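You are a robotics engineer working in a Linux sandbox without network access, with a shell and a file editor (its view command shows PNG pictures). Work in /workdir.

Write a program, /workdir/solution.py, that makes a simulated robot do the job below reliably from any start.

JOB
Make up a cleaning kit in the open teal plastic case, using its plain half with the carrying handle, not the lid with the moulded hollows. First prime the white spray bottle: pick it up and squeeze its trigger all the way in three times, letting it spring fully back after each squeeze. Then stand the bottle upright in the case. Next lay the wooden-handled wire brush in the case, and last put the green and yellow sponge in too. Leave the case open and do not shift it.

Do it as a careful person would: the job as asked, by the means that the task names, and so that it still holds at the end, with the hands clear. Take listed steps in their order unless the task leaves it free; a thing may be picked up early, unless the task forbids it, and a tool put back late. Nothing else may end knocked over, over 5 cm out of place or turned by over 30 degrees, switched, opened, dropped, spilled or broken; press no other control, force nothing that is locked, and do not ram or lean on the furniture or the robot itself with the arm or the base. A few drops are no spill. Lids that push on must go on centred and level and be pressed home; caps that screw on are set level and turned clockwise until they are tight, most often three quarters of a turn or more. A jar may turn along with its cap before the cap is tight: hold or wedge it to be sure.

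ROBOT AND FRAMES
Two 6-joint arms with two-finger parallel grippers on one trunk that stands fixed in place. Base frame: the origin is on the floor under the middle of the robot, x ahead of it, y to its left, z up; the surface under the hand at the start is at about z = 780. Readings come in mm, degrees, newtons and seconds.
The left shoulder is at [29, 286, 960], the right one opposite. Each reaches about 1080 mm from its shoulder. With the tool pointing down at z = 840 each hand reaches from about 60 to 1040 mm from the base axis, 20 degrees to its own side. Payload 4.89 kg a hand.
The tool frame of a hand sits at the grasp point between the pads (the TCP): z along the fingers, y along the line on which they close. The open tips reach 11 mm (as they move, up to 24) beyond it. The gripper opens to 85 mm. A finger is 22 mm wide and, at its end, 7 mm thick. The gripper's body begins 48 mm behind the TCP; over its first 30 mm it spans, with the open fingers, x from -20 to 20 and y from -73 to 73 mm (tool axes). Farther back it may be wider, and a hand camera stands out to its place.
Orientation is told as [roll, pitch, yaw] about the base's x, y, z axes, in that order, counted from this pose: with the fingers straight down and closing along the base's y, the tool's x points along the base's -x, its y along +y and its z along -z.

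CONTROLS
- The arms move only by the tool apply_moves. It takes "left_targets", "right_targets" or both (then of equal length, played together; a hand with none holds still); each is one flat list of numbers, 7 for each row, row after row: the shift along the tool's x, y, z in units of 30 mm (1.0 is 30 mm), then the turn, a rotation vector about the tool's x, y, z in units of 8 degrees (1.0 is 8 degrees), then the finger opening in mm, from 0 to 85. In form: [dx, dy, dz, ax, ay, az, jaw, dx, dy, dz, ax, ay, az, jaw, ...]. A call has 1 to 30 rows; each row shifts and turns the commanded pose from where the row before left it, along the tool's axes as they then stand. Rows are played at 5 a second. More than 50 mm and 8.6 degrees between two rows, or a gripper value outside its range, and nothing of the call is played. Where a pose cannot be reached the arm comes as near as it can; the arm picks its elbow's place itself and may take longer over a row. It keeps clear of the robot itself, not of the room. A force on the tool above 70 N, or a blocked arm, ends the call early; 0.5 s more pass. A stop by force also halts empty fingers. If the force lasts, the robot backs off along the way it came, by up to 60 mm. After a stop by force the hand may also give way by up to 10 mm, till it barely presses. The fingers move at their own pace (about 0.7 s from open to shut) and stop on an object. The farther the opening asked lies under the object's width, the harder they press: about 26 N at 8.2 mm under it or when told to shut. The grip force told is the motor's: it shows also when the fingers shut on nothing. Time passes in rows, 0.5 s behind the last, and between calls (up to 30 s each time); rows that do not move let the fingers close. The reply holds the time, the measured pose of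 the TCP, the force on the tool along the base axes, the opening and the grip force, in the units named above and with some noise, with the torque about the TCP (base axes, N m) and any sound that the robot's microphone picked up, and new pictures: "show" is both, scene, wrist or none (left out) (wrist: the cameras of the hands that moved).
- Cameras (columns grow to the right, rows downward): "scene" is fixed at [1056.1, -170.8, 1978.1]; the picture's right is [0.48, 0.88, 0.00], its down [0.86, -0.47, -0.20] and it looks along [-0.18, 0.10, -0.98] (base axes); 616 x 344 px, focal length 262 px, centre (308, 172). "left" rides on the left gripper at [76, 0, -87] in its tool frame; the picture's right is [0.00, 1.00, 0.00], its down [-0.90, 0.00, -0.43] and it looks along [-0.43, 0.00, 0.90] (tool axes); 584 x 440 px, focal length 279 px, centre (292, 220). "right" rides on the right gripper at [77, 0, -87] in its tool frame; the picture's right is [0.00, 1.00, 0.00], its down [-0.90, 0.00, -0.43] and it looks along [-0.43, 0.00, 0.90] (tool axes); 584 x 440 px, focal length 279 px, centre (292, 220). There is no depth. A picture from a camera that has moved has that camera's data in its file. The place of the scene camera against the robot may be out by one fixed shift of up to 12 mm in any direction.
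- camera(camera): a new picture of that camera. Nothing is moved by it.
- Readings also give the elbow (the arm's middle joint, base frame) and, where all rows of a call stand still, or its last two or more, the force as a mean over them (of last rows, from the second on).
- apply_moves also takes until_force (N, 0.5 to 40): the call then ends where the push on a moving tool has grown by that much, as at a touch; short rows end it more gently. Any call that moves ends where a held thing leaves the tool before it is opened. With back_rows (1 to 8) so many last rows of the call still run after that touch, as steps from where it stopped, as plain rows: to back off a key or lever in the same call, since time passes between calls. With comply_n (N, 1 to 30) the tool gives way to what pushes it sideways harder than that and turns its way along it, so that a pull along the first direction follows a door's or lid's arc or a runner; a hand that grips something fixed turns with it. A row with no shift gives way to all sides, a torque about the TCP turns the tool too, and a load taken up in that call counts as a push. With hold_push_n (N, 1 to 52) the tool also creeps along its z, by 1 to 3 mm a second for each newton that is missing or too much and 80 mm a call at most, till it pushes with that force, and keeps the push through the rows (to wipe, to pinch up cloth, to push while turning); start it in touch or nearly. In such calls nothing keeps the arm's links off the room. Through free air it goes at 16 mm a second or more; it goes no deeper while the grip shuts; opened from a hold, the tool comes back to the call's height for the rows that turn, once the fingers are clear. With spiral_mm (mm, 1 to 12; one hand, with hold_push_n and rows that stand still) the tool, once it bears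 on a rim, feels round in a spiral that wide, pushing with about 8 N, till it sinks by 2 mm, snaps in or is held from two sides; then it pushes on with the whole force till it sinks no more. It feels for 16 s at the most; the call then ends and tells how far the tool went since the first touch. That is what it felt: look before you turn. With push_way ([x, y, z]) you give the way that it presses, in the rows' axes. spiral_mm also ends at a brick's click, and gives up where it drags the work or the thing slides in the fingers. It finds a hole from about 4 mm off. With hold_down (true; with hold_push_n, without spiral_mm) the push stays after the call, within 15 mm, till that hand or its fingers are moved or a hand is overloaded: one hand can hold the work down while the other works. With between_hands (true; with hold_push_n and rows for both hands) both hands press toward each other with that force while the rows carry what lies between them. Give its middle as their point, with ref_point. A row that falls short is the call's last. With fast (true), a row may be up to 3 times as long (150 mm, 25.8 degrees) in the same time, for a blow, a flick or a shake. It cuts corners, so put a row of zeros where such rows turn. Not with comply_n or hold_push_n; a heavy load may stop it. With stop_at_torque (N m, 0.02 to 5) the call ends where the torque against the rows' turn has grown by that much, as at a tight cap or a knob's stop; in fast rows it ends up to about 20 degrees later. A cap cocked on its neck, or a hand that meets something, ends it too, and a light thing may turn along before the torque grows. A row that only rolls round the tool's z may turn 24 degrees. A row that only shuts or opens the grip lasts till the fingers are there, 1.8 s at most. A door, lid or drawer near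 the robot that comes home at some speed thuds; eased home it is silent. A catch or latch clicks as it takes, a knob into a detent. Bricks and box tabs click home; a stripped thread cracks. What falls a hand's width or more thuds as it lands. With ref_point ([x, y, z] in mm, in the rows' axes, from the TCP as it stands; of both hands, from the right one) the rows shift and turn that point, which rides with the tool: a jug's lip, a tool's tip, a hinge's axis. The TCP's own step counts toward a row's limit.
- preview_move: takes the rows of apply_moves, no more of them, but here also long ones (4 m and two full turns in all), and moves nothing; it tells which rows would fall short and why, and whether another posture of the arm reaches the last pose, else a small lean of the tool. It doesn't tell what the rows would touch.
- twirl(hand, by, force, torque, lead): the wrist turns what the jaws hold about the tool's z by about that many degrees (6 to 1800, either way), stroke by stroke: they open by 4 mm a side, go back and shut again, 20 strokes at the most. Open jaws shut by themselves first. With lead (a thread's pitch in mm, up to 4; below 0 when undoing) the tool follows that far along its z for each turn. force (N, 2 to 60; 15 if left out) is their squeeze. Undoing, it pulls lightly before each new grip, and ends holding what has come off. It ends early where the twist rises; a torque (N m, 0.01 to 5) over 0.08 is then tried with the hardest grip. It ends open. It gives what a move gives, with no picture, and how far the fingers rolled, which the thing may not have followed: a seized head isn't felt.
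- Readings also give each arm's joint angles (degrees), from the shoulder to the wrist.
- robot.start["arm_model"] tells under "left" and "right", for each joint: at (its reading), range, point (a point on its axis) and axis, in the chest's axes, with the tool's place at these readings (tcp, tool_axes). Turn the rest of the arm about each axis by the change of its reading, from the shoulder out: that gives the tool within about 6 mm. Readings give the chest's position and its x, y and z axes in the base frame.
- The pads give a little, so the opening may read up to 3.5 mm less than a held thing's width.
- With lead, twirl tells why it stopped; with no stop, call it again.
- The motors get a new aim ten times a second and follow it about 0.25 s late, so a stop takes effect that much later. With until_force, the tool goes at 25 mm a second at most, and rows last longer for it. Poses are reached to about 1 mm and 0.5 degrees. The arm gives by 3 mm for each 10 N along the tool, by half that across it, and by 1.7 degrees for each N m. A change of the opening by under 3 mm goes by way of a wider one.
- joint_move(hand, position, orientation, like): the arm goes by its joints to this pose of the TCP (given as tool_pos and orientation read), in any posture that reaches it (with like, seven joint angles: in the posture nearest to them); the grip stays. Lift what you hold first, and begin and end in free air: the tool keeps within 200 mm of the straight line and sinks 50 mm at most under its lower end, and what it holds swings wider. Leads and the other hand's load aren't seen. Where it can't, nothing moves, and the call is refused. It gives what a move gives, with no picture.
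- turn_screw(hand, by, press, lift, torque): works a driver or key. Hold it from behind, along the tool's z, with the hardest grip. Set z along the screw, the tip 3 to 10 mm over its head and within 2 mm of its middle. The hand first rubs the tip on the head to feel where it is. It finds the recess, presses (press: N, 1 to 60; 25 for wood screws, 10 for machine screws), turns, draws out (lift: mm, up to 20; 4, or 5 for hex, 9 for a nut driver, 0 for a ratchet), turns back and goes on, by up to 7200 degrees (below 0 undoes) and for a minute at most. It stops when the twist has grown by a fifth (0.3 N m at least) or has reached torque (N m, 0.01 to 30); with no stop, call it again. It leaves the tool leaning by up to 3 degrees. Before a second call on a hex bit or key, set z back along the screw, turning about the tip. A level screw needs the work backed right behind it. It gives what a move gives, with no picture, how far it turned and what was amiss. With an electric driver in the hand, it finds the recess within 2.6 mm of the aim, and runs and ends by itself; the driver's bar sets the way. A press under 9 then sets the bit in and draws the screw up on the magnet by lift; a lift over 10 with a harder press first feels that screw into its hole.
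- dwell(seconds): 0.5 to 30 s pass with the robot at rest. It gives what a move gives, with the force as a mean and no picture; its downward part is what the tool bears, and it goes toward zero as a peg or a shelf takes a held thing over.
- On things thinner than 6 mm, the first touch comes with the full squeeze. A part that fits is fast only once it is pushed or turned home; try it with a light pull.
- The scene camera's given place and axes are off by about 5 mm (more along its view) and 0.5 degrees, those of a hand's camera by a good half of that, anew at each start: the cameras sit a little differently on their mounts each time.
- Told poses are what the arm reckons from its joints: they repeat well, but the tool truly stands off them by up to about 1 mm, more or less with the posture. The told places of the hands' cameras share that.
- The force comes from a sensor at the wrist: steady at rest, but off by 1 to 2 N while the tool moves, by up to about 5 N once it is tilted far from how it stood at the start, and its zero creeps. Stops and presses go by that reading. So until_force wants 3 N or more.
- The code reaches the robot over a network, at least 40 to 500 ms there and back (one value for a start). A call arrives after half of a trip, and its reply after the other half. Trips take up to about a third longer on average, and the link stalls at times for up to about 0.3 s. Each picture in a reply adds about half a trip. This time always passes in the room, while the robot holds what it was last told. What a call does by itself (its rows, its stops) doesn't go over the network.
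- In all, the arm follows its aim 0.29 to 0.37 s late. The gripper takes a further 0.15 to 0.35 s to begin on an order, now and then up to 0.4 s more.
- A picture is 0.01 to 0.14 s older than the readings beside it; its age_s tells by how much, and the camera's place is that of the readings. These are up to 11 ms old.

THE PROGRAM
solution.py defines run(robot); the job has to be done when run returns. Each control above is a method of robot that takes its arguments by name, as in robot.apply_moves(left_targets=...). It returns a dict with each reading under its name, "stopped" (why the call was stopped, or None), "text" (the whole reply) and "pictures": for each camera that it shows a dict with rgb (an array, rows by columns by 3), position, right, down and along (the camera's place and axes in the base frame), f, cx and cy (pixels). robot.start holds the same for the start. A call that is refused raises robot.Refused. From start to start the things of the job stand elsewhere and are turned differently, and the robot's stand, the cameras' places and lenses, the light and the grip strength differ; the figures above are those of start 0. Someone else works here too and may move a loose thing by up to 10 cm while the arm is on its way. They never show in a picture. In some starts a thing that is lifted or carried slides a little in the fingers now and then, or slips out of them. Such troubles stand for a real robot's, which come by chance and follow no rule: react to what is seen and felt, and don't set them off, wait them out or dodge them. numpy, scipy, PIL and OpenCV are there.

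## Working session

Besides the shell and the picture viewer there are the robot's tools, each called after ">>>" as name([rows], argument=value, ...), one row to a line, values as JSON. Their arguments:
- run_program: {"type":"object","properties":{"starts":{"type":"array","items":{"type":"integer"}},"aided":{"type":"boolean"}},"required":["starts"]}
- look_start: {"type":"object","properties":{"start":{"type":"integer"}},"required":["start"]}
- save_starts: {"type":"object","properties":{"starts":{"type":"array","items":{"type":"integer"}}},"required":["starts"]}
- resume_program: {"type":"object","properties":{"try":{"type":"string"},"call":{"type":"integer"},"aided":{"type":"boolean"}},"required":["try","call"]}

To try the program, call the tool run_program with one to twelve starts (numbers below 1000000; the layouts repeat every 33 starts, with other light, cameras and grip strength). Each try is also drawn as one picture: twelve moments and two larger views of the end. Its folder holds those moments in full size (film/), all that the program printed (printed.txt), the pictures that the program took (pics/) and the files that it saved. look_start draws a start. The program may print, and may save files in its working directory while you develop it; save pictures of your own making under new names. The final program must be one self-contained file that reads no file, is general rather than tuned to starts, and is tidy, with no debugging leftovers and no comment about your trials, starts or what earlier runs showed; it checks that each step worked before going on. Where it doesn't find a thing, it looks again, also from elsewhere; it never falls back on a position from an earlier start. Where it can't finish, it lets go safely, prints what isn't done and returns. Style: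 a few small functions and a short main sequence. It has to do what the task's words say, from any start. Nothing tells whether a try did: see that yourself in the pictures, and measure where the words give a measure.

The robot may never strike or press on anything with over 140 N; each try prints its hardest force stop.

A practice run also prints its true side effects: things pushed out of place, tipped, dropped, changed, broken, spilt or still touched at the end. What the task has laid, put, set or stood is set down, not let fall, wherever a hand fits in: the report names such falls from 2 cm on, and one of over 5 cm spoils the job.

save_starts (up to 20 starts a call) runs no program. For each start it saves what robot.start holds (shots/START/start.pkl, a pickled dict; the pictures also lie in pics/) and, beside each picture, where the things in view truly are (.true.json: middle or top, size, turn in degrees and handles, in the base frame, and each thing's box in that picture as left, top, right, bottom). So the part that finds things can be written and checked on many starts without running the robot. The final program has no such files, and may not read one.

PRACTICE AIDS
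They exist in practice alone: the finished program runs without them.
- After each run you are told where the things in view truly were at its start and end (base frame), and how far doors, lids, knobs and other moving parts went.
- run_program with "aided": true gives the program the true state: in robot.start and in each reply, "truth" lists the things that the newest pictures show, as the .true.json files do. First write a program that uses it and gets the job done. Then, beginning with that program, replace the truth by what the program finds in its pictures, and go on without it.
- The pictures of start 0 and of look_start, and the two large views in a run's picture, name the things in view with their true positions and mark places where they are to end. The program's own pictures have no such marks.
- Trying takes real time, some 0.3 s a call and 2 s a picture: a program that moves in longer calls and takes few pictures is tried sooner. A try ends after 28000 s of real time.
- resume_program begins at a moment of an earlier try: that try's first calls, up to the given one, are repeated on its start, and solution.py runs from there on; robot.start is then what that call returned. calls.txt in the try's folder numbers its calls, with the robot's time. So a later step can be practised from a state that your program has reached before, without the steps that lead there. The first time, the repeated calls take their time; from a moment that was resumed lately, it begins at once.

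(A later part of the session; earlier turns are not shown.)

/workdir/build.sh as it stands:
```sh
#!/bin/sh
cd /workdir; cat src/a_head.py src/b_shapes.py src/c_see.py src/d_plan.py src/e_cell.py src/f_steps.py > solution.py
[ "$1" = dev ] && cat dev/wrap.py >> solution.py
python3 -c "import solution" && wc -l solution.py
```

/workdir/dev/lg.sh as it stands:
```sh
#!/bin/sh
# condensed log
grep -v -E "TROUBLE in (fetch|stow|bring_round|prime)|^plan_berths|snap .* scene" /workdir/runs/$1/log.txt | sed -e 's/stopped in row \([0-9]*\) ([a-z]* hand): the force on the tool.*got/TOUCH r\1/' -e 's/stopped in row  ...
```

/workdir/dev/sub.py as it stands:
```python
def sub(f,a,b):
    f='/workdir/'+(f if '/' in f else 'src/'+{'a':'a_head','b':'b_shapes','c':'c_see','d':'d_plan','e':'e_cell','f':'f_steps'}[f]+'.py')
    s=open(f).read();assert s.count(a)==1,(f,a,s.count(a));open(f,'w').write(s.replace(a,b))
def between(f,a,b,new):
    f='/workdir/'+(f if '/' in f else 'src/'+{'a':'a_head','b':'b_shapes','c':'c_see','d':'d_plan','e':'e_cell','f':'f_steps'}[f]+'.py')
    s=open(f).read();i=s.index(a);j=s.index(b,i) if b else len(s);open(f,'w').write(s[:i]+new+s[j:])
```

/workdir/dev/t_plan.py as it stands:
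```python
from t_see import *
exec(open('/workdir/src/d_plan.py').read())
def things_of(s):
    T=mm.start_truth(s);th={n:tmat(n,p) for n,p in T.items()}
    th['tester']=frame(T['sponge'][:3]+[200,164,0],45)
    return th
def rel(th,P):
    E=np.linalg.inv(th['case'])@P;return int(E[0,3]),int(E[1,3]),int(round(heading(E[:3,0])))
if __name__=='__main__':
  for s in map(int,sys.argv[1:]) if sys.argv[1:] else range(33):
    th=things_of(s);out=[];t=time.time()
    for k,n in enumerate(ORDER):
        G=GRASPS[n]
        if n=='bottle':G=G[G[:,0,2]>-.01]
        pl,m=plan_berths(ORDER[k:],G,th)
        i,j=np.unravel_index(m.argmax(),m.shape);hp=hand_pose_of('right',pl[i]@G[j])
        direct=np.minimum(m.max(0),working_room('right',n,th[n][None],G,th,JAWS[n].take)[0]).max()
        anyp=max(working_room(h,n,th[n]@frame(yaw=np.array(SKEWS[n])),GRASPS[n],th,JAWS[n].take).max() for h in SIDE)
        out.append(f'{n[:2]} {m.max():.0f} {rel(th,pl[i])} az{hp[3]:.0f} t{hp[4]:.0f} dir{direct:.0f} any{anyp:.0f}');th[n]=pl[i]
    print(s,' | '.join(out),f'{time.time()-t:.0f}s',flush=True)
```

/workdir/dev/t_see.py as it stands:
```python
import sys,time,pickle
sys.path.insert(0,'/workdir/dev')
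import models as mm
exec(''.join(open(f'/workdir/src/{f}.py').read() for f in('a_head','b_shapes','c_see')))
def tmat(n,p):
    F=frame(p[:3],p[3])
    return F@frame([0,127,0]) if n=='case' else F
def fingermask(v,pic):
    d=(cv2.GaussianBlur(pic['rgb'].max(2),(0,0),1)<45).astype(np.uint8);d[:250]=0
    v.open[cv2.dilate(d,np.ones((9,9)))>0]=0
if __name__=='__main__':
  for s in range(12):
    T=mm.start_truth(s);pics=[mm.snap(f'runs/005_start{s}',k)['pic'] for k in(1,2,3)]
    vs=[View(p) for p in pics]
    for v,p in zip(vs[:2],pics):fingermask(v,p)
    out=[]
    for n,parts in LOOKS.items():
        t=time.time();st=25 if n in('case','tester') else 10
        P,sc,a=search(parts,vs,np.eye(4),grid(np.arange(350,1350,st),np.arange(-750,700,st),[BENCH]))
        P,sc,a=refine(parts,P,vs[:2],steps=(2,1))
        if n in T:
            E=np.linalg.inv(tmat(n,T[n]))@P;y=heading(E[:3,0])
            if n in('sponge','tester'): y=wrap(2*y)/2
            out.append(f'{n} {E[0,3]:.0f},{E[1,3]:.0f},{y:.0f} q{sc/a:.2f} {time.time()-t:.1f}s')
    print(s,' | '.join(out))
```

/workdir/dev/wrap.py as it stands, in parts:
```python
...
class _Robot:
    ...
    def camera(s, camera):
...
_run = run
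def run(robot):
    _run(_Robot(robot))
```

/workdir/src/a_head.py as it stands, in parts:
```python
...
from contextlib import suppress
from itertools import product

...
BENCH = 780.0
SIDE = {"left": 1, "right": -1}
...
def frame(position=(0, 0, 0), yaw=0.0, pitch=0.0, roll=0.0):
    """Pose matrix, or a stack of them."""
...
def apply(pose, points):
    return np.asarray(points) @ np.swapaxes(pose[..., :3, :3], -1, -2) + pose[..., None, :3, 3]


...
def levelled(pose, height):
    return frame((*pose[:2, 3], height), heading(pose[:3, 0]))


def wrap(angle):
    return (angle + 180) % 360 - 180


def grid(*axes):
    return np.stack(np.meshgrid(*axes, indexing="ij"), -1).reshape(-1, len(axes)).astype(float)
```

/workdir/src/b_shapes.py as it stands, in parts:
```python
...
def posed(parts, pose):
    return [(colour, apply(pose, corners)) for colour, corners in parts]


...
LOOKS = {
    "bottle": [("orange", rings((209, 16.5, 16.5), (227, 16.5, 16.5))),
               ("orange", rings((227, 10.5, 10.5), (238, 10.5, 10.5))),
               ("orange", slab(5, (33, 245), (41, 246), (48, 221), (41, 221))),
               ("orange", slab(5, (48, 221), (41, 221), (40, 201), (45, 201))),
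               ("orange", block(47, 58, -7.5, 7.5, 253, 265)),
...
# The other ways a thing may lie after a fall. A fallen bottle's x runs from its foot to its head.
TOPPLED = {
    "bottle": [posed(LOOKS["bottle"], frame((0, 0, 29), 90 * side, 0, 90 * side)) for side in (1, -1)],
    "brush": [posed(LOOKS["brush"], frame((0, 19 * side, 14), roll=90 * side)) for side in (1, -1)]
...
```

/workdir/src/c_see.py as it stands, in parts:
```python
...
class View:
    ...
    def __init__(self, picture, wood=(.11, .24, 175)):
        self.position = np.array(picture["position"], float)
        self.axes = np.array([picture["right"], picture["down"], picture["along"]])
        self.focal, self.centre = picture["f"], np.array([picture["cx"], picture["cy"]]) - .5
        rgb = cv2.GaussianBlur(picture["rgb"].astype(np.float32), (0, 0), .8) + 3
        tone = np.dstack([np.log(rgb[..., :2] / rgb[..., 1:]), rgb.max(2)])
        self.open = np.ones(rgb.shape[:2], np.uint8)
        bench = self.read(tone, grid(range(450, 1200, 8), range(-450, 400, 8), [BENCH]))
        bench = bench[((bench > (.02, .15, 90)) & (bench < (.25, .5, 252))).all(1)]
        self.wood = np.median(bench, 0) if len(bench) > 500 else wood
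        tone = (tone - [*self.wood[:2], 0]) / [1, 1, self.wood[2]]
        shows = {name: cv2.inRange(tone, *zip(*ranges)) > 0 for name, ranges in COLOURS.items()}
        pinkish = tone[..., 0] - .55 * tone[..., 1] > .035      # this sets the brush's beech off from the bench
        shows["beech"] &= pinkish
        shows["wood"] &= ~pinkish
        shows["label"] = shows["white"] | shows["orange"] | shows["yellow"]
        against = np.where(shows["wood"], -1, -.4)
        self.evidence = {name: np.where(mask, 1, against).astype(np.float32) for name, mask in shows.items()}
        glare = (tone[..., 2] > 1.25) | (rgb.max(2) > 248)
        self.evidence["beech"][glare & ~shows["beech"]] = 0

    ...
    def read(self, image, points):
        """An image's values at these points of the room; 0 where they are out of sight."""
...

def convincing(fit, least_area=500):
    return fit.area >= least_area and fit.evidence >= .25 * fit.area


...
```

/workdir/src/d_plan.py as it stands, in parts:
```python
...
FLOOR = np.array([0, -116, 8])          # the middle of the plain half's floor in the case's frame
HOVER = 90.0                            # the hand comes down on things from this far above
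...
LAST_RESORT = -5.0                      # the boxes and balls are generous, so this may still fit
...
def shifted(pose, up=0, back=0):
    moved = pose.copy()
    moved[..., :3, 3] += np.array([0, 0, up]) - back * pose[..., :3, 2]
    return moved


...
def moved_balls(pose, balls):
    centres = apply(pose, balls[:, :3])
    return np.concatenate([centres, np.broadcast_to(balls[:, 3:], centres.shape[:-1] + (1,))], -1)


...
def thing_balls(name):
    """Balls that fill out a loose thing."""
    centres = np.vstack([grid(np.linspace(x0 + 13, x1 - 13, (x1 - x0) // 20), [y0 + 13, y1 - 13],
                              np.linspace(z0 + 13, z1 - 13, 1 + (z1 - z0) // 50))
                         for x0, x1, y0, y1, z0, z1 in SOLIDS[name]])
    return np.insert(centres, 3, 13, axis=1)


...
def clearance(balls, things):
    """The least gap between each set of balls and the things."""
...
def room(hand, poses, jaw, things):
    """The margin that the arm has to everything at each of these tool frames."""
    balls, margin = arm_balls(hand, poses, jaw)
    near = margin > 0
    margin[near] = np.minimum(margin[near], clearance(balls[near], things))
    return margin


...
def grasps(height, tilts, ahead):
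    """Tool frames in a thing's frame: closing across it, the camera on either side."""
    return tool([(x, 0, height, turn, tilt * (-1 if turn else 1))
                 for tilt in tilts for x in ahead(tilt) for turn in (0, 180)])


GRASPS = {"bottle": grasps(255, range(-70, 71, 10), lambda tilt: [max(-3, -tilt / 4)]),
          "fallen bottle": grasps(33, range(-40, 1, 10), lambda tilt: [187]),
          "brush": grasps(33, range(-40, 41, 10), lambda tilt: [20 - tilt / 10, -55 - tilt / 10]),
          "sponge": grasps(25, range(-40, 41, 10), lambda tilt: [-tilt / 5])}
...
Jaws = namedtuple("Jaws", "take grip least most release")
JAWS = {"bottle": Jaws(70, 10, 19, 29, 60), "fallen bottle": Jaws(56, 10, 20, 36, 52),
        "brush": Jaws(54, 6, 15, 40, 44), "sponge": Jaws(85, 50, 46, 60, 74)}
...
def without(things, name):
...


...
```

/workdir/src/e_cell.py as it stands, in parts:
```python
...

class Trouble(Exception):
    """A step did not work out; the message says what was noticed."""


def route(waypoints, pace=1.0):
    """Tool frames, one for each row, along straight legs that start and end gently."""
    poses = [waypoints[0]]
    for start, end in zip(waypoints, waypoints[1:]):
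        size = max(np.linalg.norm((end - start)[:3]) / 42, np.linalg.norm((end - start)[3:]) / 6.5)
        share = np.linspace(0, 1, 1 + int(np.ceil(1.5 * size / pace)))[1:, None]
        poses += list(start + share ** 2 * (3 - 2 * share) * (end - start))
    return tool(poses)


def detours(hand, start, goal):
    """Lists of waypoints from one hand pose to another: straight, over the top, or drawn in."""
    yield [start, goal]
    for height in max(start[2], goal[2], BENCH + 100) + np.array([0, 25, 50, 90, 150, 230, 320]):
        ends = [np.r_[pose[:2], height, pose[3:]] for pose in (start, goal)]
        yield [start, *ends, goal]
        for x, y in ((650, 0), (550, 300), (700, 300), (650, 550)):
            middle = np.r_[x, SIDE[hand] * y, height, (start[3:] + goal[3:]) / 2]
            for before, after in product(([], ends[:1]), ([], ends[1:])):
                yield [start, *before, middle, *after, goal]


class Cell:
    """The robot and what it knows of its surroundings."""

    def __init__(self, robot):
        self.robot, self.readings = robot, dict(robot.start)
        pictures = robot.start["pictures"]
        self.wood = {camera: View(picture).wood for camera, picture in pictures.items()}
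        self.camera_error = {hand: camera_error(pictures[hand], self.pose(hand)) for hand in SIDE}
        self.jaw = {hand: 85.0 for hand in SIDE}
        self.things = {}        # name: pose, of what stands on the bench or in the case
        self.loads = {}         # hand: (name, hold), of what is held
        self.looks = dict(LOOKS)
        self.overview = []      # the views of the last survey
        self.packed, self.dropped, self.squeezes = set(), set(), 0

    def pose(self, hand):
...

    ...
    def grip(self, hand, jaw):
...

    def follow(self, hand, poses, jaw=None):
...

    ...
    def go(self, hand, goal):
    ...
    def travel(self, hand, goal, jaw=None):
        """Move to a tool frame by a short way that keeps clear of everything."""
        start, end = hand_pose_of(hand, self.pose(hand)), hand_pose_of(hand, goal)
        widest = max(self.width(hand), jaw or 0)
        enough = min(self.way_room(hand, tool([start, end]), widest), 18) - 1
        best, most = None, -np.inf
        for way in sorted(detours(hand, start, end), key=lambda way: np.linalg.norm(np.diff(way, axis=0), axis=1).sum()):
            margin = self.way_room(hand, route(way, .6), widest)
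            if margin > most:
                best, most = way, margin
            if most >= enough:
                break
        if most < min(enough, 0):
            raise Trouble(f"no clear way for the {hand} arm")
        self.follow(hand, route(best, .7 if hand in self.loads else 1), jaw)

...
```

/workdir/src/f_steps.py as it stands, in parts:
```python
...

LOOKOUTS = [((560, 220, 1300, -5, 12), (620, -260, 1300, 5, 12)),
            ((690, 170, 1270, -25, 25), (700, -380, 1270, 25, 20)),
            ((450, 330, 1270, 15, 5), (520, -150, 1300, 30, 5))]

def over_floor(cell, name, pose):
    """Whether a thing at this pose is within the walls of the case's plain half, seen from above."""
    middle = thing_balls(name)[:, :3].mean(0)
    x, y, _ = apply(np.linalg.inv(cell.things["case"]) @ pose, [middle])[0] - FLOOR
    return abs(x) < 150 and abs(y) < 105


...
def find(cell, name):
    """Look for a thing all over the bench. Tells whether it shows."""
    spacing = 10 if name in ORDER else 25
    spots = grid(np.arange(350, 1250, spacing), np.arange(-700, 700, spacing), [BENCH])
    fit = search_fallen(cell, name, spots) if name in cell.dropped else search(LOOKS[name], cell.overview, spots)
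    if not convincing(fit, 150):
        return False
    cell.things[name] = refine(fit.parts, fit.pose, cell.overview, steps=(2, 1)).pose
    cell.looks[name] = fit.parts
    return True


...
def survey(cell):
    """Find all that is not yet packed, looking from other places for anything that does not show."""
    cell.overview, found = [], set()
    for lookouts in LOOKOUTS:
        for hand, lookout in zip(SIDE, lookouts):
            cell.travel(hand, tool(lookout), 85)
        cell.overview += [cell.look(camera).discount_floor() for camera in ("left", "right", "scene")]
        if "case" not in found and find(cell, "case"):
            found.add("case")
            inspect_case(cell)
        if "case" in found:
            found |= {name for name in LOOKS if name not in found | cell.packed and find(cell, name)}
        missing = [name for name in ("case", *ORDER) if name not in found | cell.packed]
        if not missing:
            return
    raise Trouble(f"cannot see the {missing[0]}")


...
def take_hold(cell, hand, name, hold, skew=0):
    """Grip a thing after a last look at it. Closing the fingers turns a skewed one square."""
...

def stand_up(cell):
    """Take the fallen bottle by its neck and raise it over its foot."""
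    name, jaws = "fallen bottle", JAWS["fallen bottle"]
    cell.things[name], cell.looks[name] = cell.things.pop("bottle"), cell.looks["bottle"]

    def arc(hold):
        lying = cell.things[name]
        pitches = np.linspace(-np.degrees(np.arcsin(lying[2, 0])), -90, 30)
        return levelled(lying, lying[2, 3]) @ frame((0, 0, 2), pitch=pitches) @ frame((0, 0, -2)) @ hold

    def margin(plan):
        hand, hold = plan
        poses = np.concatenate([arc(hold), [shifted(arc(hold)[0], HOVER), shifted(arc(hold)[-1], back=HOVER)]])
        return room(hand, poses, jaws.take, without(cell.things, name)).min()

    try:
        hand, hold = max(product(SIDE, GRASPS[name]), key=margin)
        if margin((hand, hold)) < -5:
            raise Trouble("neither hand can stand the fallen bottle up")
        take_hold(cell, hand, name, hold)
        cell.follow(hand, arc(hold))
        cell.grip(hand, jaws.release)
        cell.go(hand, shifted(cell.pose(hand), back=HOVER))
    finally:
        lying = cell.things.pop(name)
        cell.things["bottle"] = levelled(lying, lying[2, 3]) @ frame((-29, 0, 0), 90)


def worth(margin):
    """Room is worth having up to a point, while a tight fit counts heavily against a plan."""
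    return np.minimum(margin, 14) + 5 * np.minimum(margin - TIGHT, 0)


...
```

View /workdir/view/a.png

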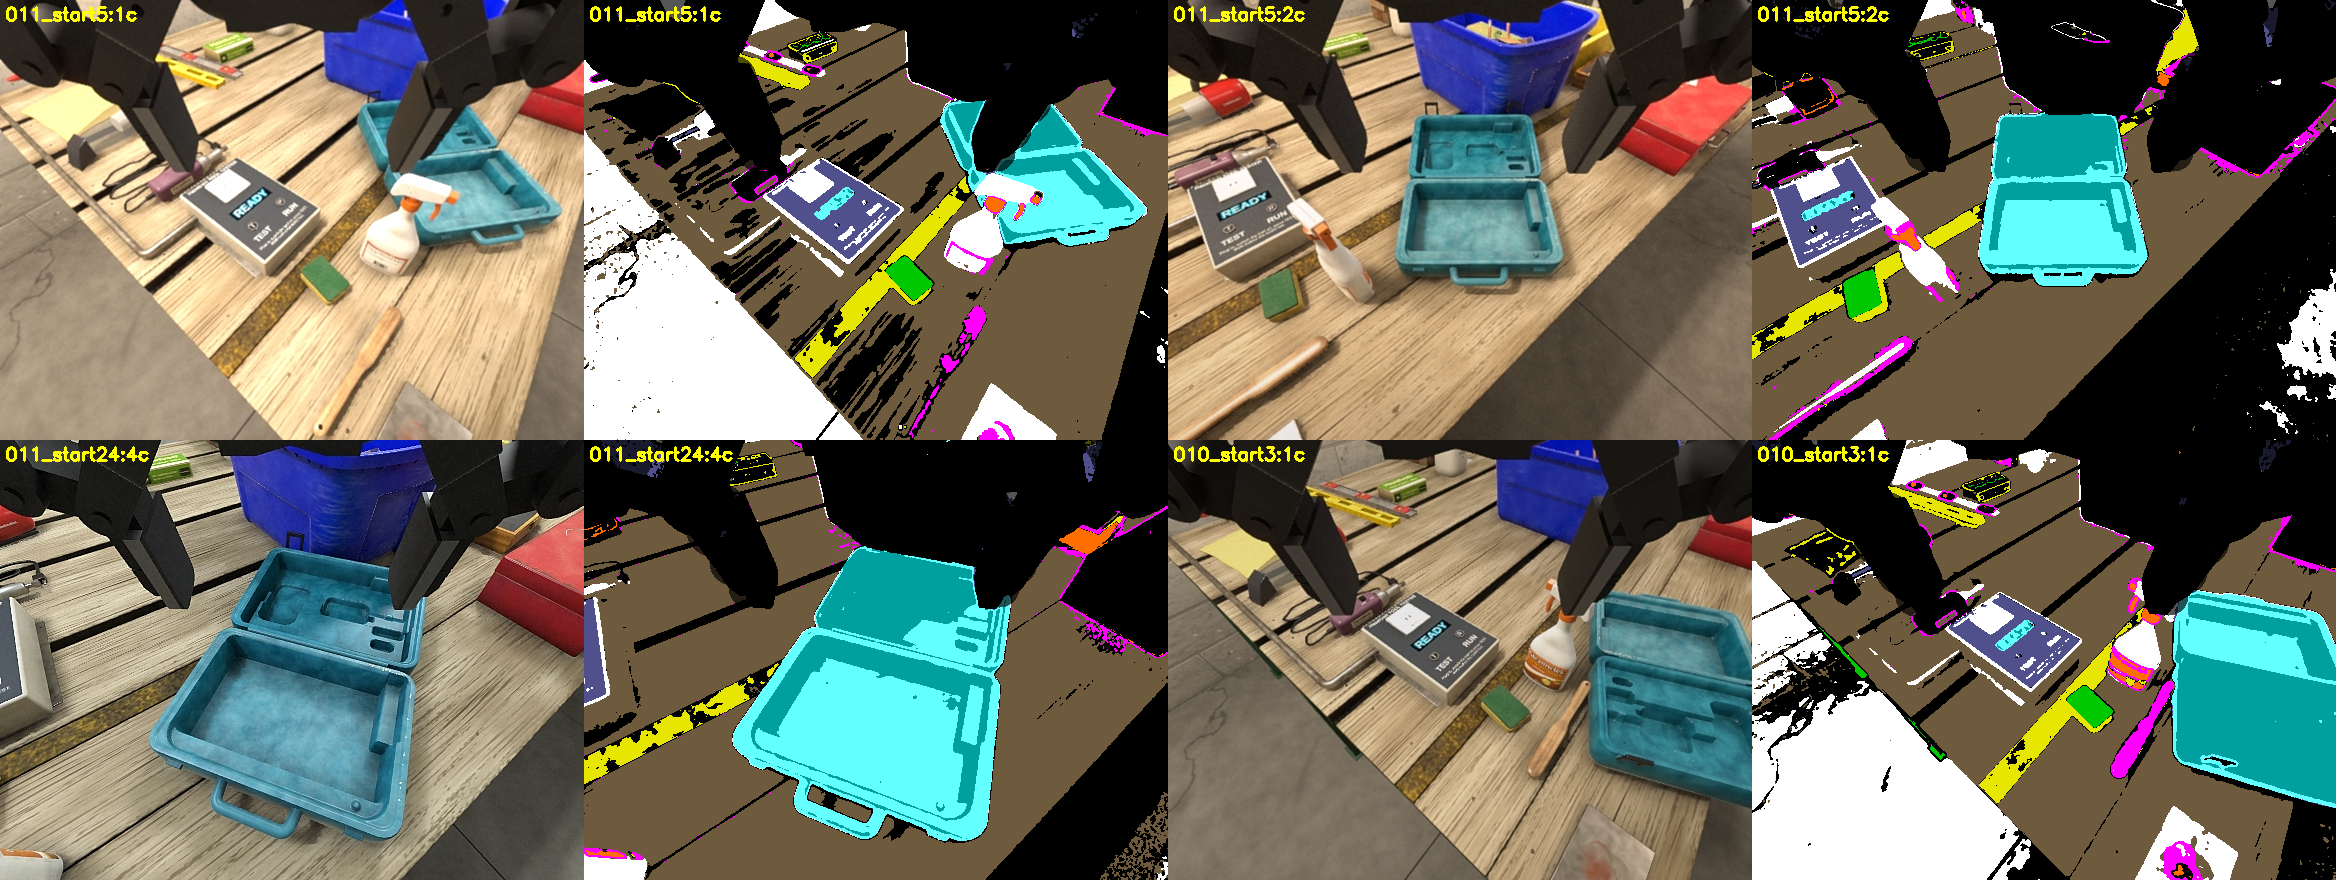

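```bash
cd /workdir/dev && python3 - <<'E'
from sub import *
sub('c','glare = (tone[..., 2] > 1.25) | (rgb.max(2) > 248)','glare = (tone[..., 2] > 1.25) | (rgb.max(2) > 248) | shows["white"]')
sub('c','''def convincing(fit, least_area=500):
    return fit.area >= least_area and fit.evidence >= .25 * fit.area''','''def convincing(fit, area=500, share=.25):
    return fit.area >= area and fit.evidence >= share * fit.area''')
sub('f','convincing(fit, 150)','convincing(fit, 150, .15)')
E
cat > t_stand.py <<'E'
from t_plan import *
rng=np.random.default_rng(1);res=[]
for it in range(160):
    th=things_of(int(rng.integers(33)));th.pop('bottle')
    fl=apply(th['case'],[FLOOR])[0];a=np.array([rng.uniform(560,800),rng.uniform(-200,150)])
    while True:
        xy=a+(fl[:2]-a)*rng.uniform(0,.6)+rng.normal(0,40,2);yaw=rng.uniform(0,360)
        L=frame((*xy,BENCH),yaw)@frame((-30,0,0))
        if clearance(moved_balls(L,thing_balls('fallen bottle')),th)>0:break
        a=np.array([rng.uniform(560,800),rng.uniform(-200,150)])
    out=[]
    for tilts,sw in((range(-40,1,10),(0,)),(range(-40,21,10),(0,)),(range(-40,21,10),(0,-45,45,-90,90)),(range(-40,21,10),(0,-45,45,-90,90,-135,135))):
        best=-999
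        for hand in SIDE:
            for hold in grasps(33,tilts,lambda t:[208]):
                for s in sw:
                    u=np.linspace(0,1,10);arc=L@frame((0,0,0),s*u**2,-90*u)@hold
                    poses=np.concatenate([arc,[shifted(arc[0],HOVER),shifted(arc[-1],back=HOVER)]])
                    best=max(best,room(hand,poses,50,th).min())
        out.append(best)
    res.append([*out,*L[:2,3],yaw])
res=np.array(res)
for k in range(4):print([(res[:,k]>m).mean().round(2) for m in(4,0,-5,-15)])
print(res[res[:,2]<-5].round().astype(int))
E
python3 t_stand.py
```

```text
[np.float64(0.29), np.float64(0.31), np.float64(0.33), np.float64(0.4)]
[np.float64(0.29), np.float64(0.31), np.float64(0.33), np.float64(0.4)]
[np.float64(0.88), np.float64(0.9), np.float64(0.92), np.float64(0.95)]
[np.float64(0.89), np.float64(0.92), np.float64(0.93), np.float64(0.96)]
[[ -21  -21   -9   -9  705 -103   34]
 [-128  -70  -56  -56  848  -61  345]
 [-311 -311  -35   10  875 -127  201]
 [ -41  -25   -7   -7  735 -122   25]
 [-118  -70  -47  -47  822  -26  346]
 [ -96  -43  -43  -43  851 -156   58]
 [ -36  -24  -16  -16  706   47  345]
 [ -55  -24  -24  -24  769 -153   34]
 [-232 -232   -7   20  818  -72  205]
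 [ -77  -34  -29  -29  750  -51   11]
 [ -39  -24  -17  -17  766  -13  333]
 [  -7   -7   -7   -7  681   55  356]
 [ -47  -23   -6   -6  764  -66  345]]
```

```bash
cd /workdir/dev && python3 - <<'E'
from sub import *
sub('d','grasps(33, range(-40, 1, 10), lambda tilt: [187])','grasps(33, range(-30, 21, 10), lambda tilt: [208 + tilt / 10])')
sub('d','Jaws(56, 10, 20, 36, 52)','Jaws(52, 10, 22, 38, 50)')
between('f','def stand_up','def worth','''def rising(lying, swing, steps):
    """Poses of the fallen bottle as it is raised over its foot and swung round meanwhile."""
    share, slope = eased(steps), np.degrees(np.arcsin(lying[2, 0]))
    return levelled(lying, lying[2, 3]) @ frame((0, 0, 0), swing * share ** 2, -slope - (90 - slope) * share)


def stand_up(cell):
    """Take the fallen bottle by its collar and stand it on its foot."""
    name, others = "fallen bottle", without(cell.things, "bottle")

    def margin(plan):
        hand, hold, swing = plan
        bottles = rising(cell.things["bottle"], swing, 10)
        poses = bottles @ hold
        poses = np.array([shifted(poses[0], HOVER), *poses, shifted(poses[-1], back=HOVER)])
        return min(room(hand, poses, JAWS[name].take, others).min(),
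                   clearance(moved_balls(bottles[3:], thing_balls(name)), others).min()) - abs(swing) / 20

    hand, hold, swing = max(product(SIDE, GRASPS[name], range(-135, 136, 15)), key=margin)
    if margin((hand, hold, swing)) < 4 * LAST_RESORT:
        raise Trouble("neither hand can stand the fallen bottle up")
    cell.things[name], cell.looks[name] = cell.things.pop("bottle"), cell.looks["bottle"]
    try:
        take_hold(cell, hand, name, hold)
        cell.follow(hand, rising(cell.things[name], swing, 45) @ hold)
        cell.grip(hand, JAWS[name].release)
        cell.go(hand, shifted(cell.pose(hand), back=HOVER))
    finally:
        cell.things["bottle"] = rising(cell.things.pop(name), swing, 2)[-1] @ np.linalg.inv(ON_ITS_SIDE[0]).T.T


''')
sub('f',' @ np.linalg.inv(ON_ITS_SIDE[0]).T.T',' @ ON_ITS_SIDE[0]')
sub('b','''TOPPLED = {
    "bottle": [posed(LOOKS["bottle"], frame((0, 0, 29), 90 * side, 0, 90 * side)) for side in (1, -1)],''','''ON_ITS_SIDE = frame((0, 0, 29), [90, -90], 0, [90, -90])
TOPPLED = {
    "bottle": [posed(LOOKS["bottle"], pose) for pose in ON_ITS_SIDE],''')
sub('a','def grid(','''def eased(steps):
    """Shares of a way from 0 to 1 that start and end gently."""
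    share = np.linspace(0, 1, steps + 1)
    return share ** 2 * (3 - 2 * share)


def grid(''')
sub('e','''        share = np.linspace(0, 1, 1 + int(np.ceil(1.5 * size / pace)))[1:, None]
        poses += list(start + share ** 2 * (3 - 2 * share) * (end - start))
''','''        poses += list(start + eased(int(np.ceil(1.5 * size / pace)))[1:, None] * (end - start))
''')
sub('e','''    """Lists of waypoints from one hand pose to another: straight, over the top, or drawn in."""
    yield [start, goal]
''','''    """Lists of waypoints from one hand pose to another: straight, with a step, over the top, or drawn in."""
    yield [start, goal]
    for share in (.2, .35, .5, .65):
        step = start + share * (goal - start)
        yield [start, *(np.r_[step[:2], z, step[3:]] for z in (start[2], max(start[2], goal[2]))), goal]
''')
sub('e','class Cell:','''def expense(way):
    """The length of a way; its high parts count for more, since a load would fall farther from there."""
    way = np.array(way)
    height = (way[1:, 2] + way[:-1, 2]) / 2 - way[:, 2].min()
    return np.linalg.norm(np.diff(way, axis=0), axis=1) @ (1 + height / 500)


class Cell:''')
sub('e','key=lambda way: np.linalg.norm(np.diff(way, axis=0), axis=1).sum()','key=expense')
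sub('e','''        self.overview = []      # the views of the last survey
''','''        self.overview = []      # the views of the last survey
        self.lookouts = cycle(LOOKOUTS)
''')
sub('a','import product','import cycle, product')
s=open('/workdir/src/f_steps.py').read();i=s.index('LOOKOUTS = ');j=s.index('def over_floor');blk=s[i:j]
sub('f',blk,'')
sub('e','class Trouble(','# Pairs of hand poses, left and right, from which the bench is seen.\n'+blk+'class Trouble(')
sub('f','''    for lookouts in LOOKOUTS:
        for hand, lookout in zip(SIDE, lookouts):''','''    for _ in LOOKOUTS:
        for hand, lookout in zip(SIDE, next(cell.lookouts)):''')
sub('dev/wrap.py','''    _run(_Robot(robot))''','''    import os
    r = _Robot(robot)
    if robot.start.get('time', 0) > 1 or os.path.exists('/workdir/dev/preset.py'):
        exec(open('/workdir/dev/preset.py').read(), globals()); preset(r)
    _run(r)''')
E
cat > preset.py <<'E'
def preset(r):
    r.start = dict(r.start); r.start['pictures'] = {c: r.camera(camera=c)['pictures'][c] for c in ('left', 'right', 'scene')}
    init = Cell.__init__
    def init2(self, robot):
        init(self, robot); self.squeezes = 3; self.dropped.add('bottle'); self.things['bottle'] = frame((670, -130, BENCH))
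    Cell.__init__ = init2
E
cd .. && ./build.sh dev && sed -n '58,66p' runs/011_start2/calls.txt | cut -c1-100
```

```text
1094 solution.py
58 160.0 s dwell
59 161.4 s apply_moves
60 163.9 s apply_moves
61 167.2 s apply_moves
62 169.7 s apply_moves
63 169.8 s camera
64 170.2 s camera
65 170.5 s camera
66 174.7 s apply_moves
```

>>> resume_program(try="011_start2", call=62, aided=true)

```text
start 2: the program ran to its end; ended at 497 s after 103 calls; force stops 0; side effects: none; picture: runs/012_start2/film.png
truly, at the start (base frame, mm): spray bottle middle [982.0, 163.0, 915.0], turned -111.0 degrees; teal tool case top [937.0, -314.0, 788.0], turned -166.0 degrees; wire brush middle [651.0, 441.0, 800.0], turned 30.0 degrees; sponge middle [693.0, 170.0, 796.0]; tool case middle [927.0, -281.0, 816.0], turned -163.0 degrees; steel surface plate middle [382.0, 71.0, 786.0], turned -45.0 degrees; tester test key middle [814.0, 322.0, 852.0], slid to -0.0 (shut 0.0, open 2.0); tester run key middle [880.0, 255.0, 852.0], slid to -0.0 (shut 0.0, open 2.0)
truly, at the end (base frame, mm): spray bottle middle [1028.0, -341.0, 923.0], turned -163.0 degrees; teal tool case top [937.0, -314.0, 788.0], turned -166.0 degrees; wire brush middle [930.0, -284.0, 808.0], turned 12.0 degrees; sponge middle [888.0, -371.0, 804.0]; tool case middle [927.0, -281.0, 816.0], turned -163.0 degrees
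truly, parts that move: tester test key slides from 0 (shut) to 2 (open) mm: -0 at the start, -0 to -0 on the way, -0 at the end; tester run key slides from 0 (shut) to 2 (open) mm: -0 at the start, -0 to -0 on the way, -0 at the end; tool case lid turns from 0 (shut) to 175 (open) degrees: 175 at the start, 175 to 175 on the way, 175 at the end; grinder collet turns from 0 (shut) to 360 (open) degrees: 0 at the start, 0 to 0 on the way, 0 at the end; spray bottle trigger turns from 0 (shut) to 20 (open) degrees: -0 at the start, -0 to -0 on the way, -0 at the end; outer tool case latch turns from 0 (shut) to 100 (open) degrees: 17 at the start, 17 to 17 on the way, 17 at the end; inner tool case latch turns from 0 (shut) to 100 (open) degrees: 17 at the start, 17 to 17 on the way, 17 at the end; grinder switch slides from 0 (shut) to 12 (open) mm: 0 at the start, 0 to 0 on the way, 0 at the end
Setback: the brush is not where it was expected.
The bottle is primed and the kit is packed.
```

```bash
cd /workdir && dev/lg.sh 012_start2 | awk '/^stand_up/{f=1} f' | head -18;  dev/lg.sh 012_start2 | grep -B16 -A3 "TROUBLE"; dev/lg.sh 012_start2 | awk '/^fetch sponge/{f=1} f'; grep -h TRUTH runs/011_start{4,5,6,24}/log.txt | cut -c1-90
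```

```text
stand_up
take_hold left fallen bottle
 #11 t196.4 r n18 [430,-479,1200,0,0] F[0.2,0.2,0.8] w85.1/85.1 g0.0 
 #12 t201.3 l n20 [848,88,903,42,-10] F[0.1,0.6,1.3] w51.9/85.1 g0.0 
 #13 snap 5 left
 fit bottle~1 q0.89 a40202 at [694 -48 780.] 41 moved [3.8 3 0 ] -0.4 
 #14 t203.0 l n2 [850,89,903,41,-10] F[0.0,0.0,1.1] w51.9/85.1 g0.0 
 #15 t207.9 l n14g [851,89,820,41,-10] F[0.2,0.6,2.6] w51.9/85.1 g0.0 TOUCH r14
 #16 t209.3 l n2g [850,89,820,42,-10] F[0.0,0.3,2.7] w51.9/85.1 g0.1 TOUCH r2
 #17 t210.8 l n1 [850,89,820,42,-10] F[2.4,0.7,1.2] w32.8/85.1 g32.5 
 #18 t217.7 l n30 [752,-28,981,18,54] F[-0.1,1.6,-6.4] w32.8/85.1 g33.1 
 #19 t221.8 l n16 [662,-45,986,-4,80] F[-2.4,1.5,-10.9] w32.8/85.1 g33.2 
 #20 t223.4 l n1 [661,-45,986,-3,80] F[-2.2,3.2,-2.6] w49.9/85.1 g0.1 
 #21 t225.5 l n6 [573,-40,1001,-4,80] F[-2.2,1.2,-3.4] w50.4/85.1 g0.0 
survey
 #22 t229.4 l n15 [690,169,1270,-25,25] F[-0.5,-0.2,0.4] w85.1/85.1 g0.1 
 #23 t232.7 r n12 [700,-380,1270,25,20] F[-0.7,0.4,0.5] w85.1/85.1 g0.1 
 TRUTH spray bottle [799 40 807.] -> [678 -48 915.] yaw 89.0 tilt 0
set_down right
 #51 t322.0 r n2 [1023,-344,1133,16,40] F[-0.5,0.7,-7.1] w85.1/24.0 g32.5 
 #52 t327.1 r n16g [1022,-344,1043,16,40] F[0.6,0.6,-3.1] w85.1/24.0 g32.5 TOUCH r15
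 #53 t328.8 r n1 [1022,-345,1043,16,40] F[-0.7,1.1,1.1] w85.1/60.7 g0.0 
 #54 t331.1 r n6 [1022,-344,1133,16,40] F[-0.7,1.0,0.5] w85.1/60.7 g0.0 
 TRUTH spray bottle [682 -48 915.] -> [1028 -341 923.] yaw -163.0 tilt 0
 #55 snap 13 right
 fit bottle q0.93 a10938 at [1023 -344 788.] 16 moved [-3 0 0.] -0.4 ERR [-2.3 -1.8 -0 ] yaw -1.0 pitch -0.0 tt 0
fetch brush
 margin 12.0 cpu 4.3
bring_round brush
take_hold left brush 0
 #56 t344.4 r n23 [431,-483,1200,1,0] F[-0.2,0.5,0.0] w85.1/85.1 g0.0 
 #57 t348.3 l n15 [655,455,903,17,20] F[-0.9,-0.2,-1.3] w54.3/85.1 g0.1 
 #58 snap 14 left
 fit brush q0.89 a12600 at [646 439 780.] 30 moved [ 5.5 -13.2 0 ] 12.4 ERR [-5 0.5 -0 ] yaw 0.2 pitch -0.0 tt 0
TROUBLE in take_hold the brush is not where it was expected
let_go
 #59 t350.2 l n1 [654,455,903,18,20] F[0.0,-0.4,-1.0] w74.4/85.1 g0.0 
 #60 t352.7 l n8 [654,455,993,18,20] F[-0.1,-0.4,-2.2] w74.4/85.1 g0.0 
fetch sponge
 margin 7.4 cpu 0.3
take_hold right sponge 0
 #86 t444.5 l n2 [430,480,1200,0,0] F[0.4,-0.2,-0.4] w85.1/44.0 g0.1 
 #87 t451.4 r n30 [753,7,899,-35,-10] F[-0.9,0.4,0.6] w85.1/85.1 g0.0 
 #88 t456.1 r n19 [689,168,896,36,0] F[-0.8,0.8,0.5] w85.1/85.1 g0.1 
 #89 snap 21 right
 fit sponge q0.99 a12074 at [692 167 780.] -143 moved [-1 2 0.] 1.3 ERR [-2.6 -1.5 0 ] yaw 1.9 pitch -0.0 tt None
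 #90 t457.7 r n2 [692,167,895,37,0] F[-0.9,0.8,0.8] w85.1/85.1 g0.0 
 #91 t462.8 r n14g [692,167,804,37,0] F[-0.5,0.6,0.9] w85.1/85.1 g0.0 
 #92 t464.4 r n1 [692,167,806,37,1] F[-0.9,0.5,3.5] w85.1/51.9 g6.0 
 #93 t466.1 r n4 [692,167,855,37,0] F[-0.7,0.3,-0.3] w85.1/51.9 g5.5 
stow sponge
 margin 7.4 cpu 0.1
 #94 t473.1 r n30 [819,-184,903,-36,0] F[-0.8,0.6,0.3] w85.1/51.9 g4.9 
 #95 t476.4 r n12 [888,-369,904,-73,0] F[-0.9,0.8,0.6] w85.1/51.9 g5.1 
set_down right
 #96 t477.7 r n2 [888,-370,904,-74,0] F[-0.8,0.8,0.6] w85.1/51.9 g4.7 
 #97 t482.9 r n17g [888,-370,815,-74,0] F[-1.1,0.7,1.8] w85.1/51.9 g5.3 TOUCH r15
 #98 t484.4 r n1 [888,-370,815,-74,0] F[-0.7,0.6,0.7] w85.1/73.9 g0.1 
 #99 t486.4 r n6 [886,-369,903,-74,0] F[-0.5,0.0,0.3] w85.1/73.9 g0.0 
 TRUTH sponge [693 170 796.] -> [ 888 -371 804.] yaw None tilt None
 #100 snap 22 right
 fit sponge q0.98 a12258 at [ 887 -370 788.] 105 moved [-1 1 0.] -1.3 ERR [ 0.8 1.3 -0 ] yaw 1.1 pitch -0.0 tt None
 #101 t491.6 r n20 [855,-327,1170,7,8] F[-0.6,0.6,0.1] w85.1/84.7 g0.0 
 #102 snap 23 right
 fit case q0.75 a80729 at [ 967 -428 780.] -163 moved [-0.1 -0 0 ] 0.2 ERR [4.7 1.5 0 ] yaw -0.5 pitch -0.0 tt 0
 fit bottle q0.76 a6216 at [1024 -343 788.] 17 moved [1 1 0.] 1.3 ERR [-1.3 -0.8 -0 ] yaw 0.3 pitch -0.0 tt 0
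 fit brush q0.85 a2621 at [ 930 -288 788.] 12 moved [ 0 -2 0.] 0.0 ERR [-0.8 -3.8 -0 ] yaw -0.1 pitch -0.0 tt 0
 fit sponge q0.90 a2832 at [ 884 -374 788.] 102 moved [-3 4 0.] -2.5 ERR [-2.2 5.2 -0 ] yaw -1.4 pitch -0.0 tt None
 #103 t496.6 r n18 [430,-482,1200,0,0] F[-0.6,0.8,0.8] w85.1/84.7 g0.1 
  TRUTH spray bottle [687. -52. 915.] -> [ 652. -120.  965.] yaw -160.0 tilt 0
  TRUTH spray bottle [ 654. -120.  966.] -> [1096. -307.  923.] yaw -164.0 tilt 0
  TRUTH wire brush [675. 350. 800.] -> [1098. -402.  808.] yaw -142.0 tilt 0
  TRUTH sponge [799. 134. 796.] -> [ 991. -394.  804.] yaw None tilt None
  TRUTH spray bottle [769. -12. 915.] -> [ 638. -120.  915.] yaw 60.0 tilt 0
  TRUTH spray bottle [ 638. -120.  915.] -> [ 654. -118.  964.] yaw -160.0 tilt 1
  TRUTH spray bottle [ 655. -118.  966.] -> [ 983. -359.  923.] yaw -175.0 tilt 0
  TRUTH wire brush [554.  94. 800.] -> [ 902. -262.  808.] yaw 87.0 tilt 0
  TRUTH sponge [728. 135. 796.] -> [ 983. -237.  804.] yaw None tilt None
  TRUTH spray bottle [ 694. -104.  915.] -> [ 656. -118.  965.] yaw -160.0 tilt 0
  TRUTH spray bottle [ 653. -119.  964.] -> [ 891. -236.  923.] yaw 131.0 tilt 0
  TRUTH wire brush [788. 394. 801.] -> [678. 198. 800.] yaw -140.0 tilt 0
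  TRUTH wire brush [678. 198. 800.] -> [ 858. -336.  808.] yaw -64.0 tilt 0
  TRUTH sponge [764.  99. 796.] -> [ 954. -361.  804.] yaw None tilt None
  TRUTH spray bottle [708.  39. 915.] -> [684.  34. 915.] yaw 121.0 tilt 0
  TRUTH spray bottle [684.  34. 915.] -> [ 654. -119.  964.] yaw -161.0 tilt 0
  TRUTH spray bottle [ 655. -117.  966.] -> [1030. -190.  923.] yaw 170.0 tilt 0
  TRUTH wire brush [770. 355. 800.] -> [ 936. -254.  808.] yaw 88.0 tilt 0
  TRUTH sponge [764. 170. 796.] -> [1015. -320.  804.] yaw None tilt None
```

```bash
cd /workdir && mv dev/preset.py dev/preset_fallen.py && ./build.sh dev
```

```text
1094 solution.py
```

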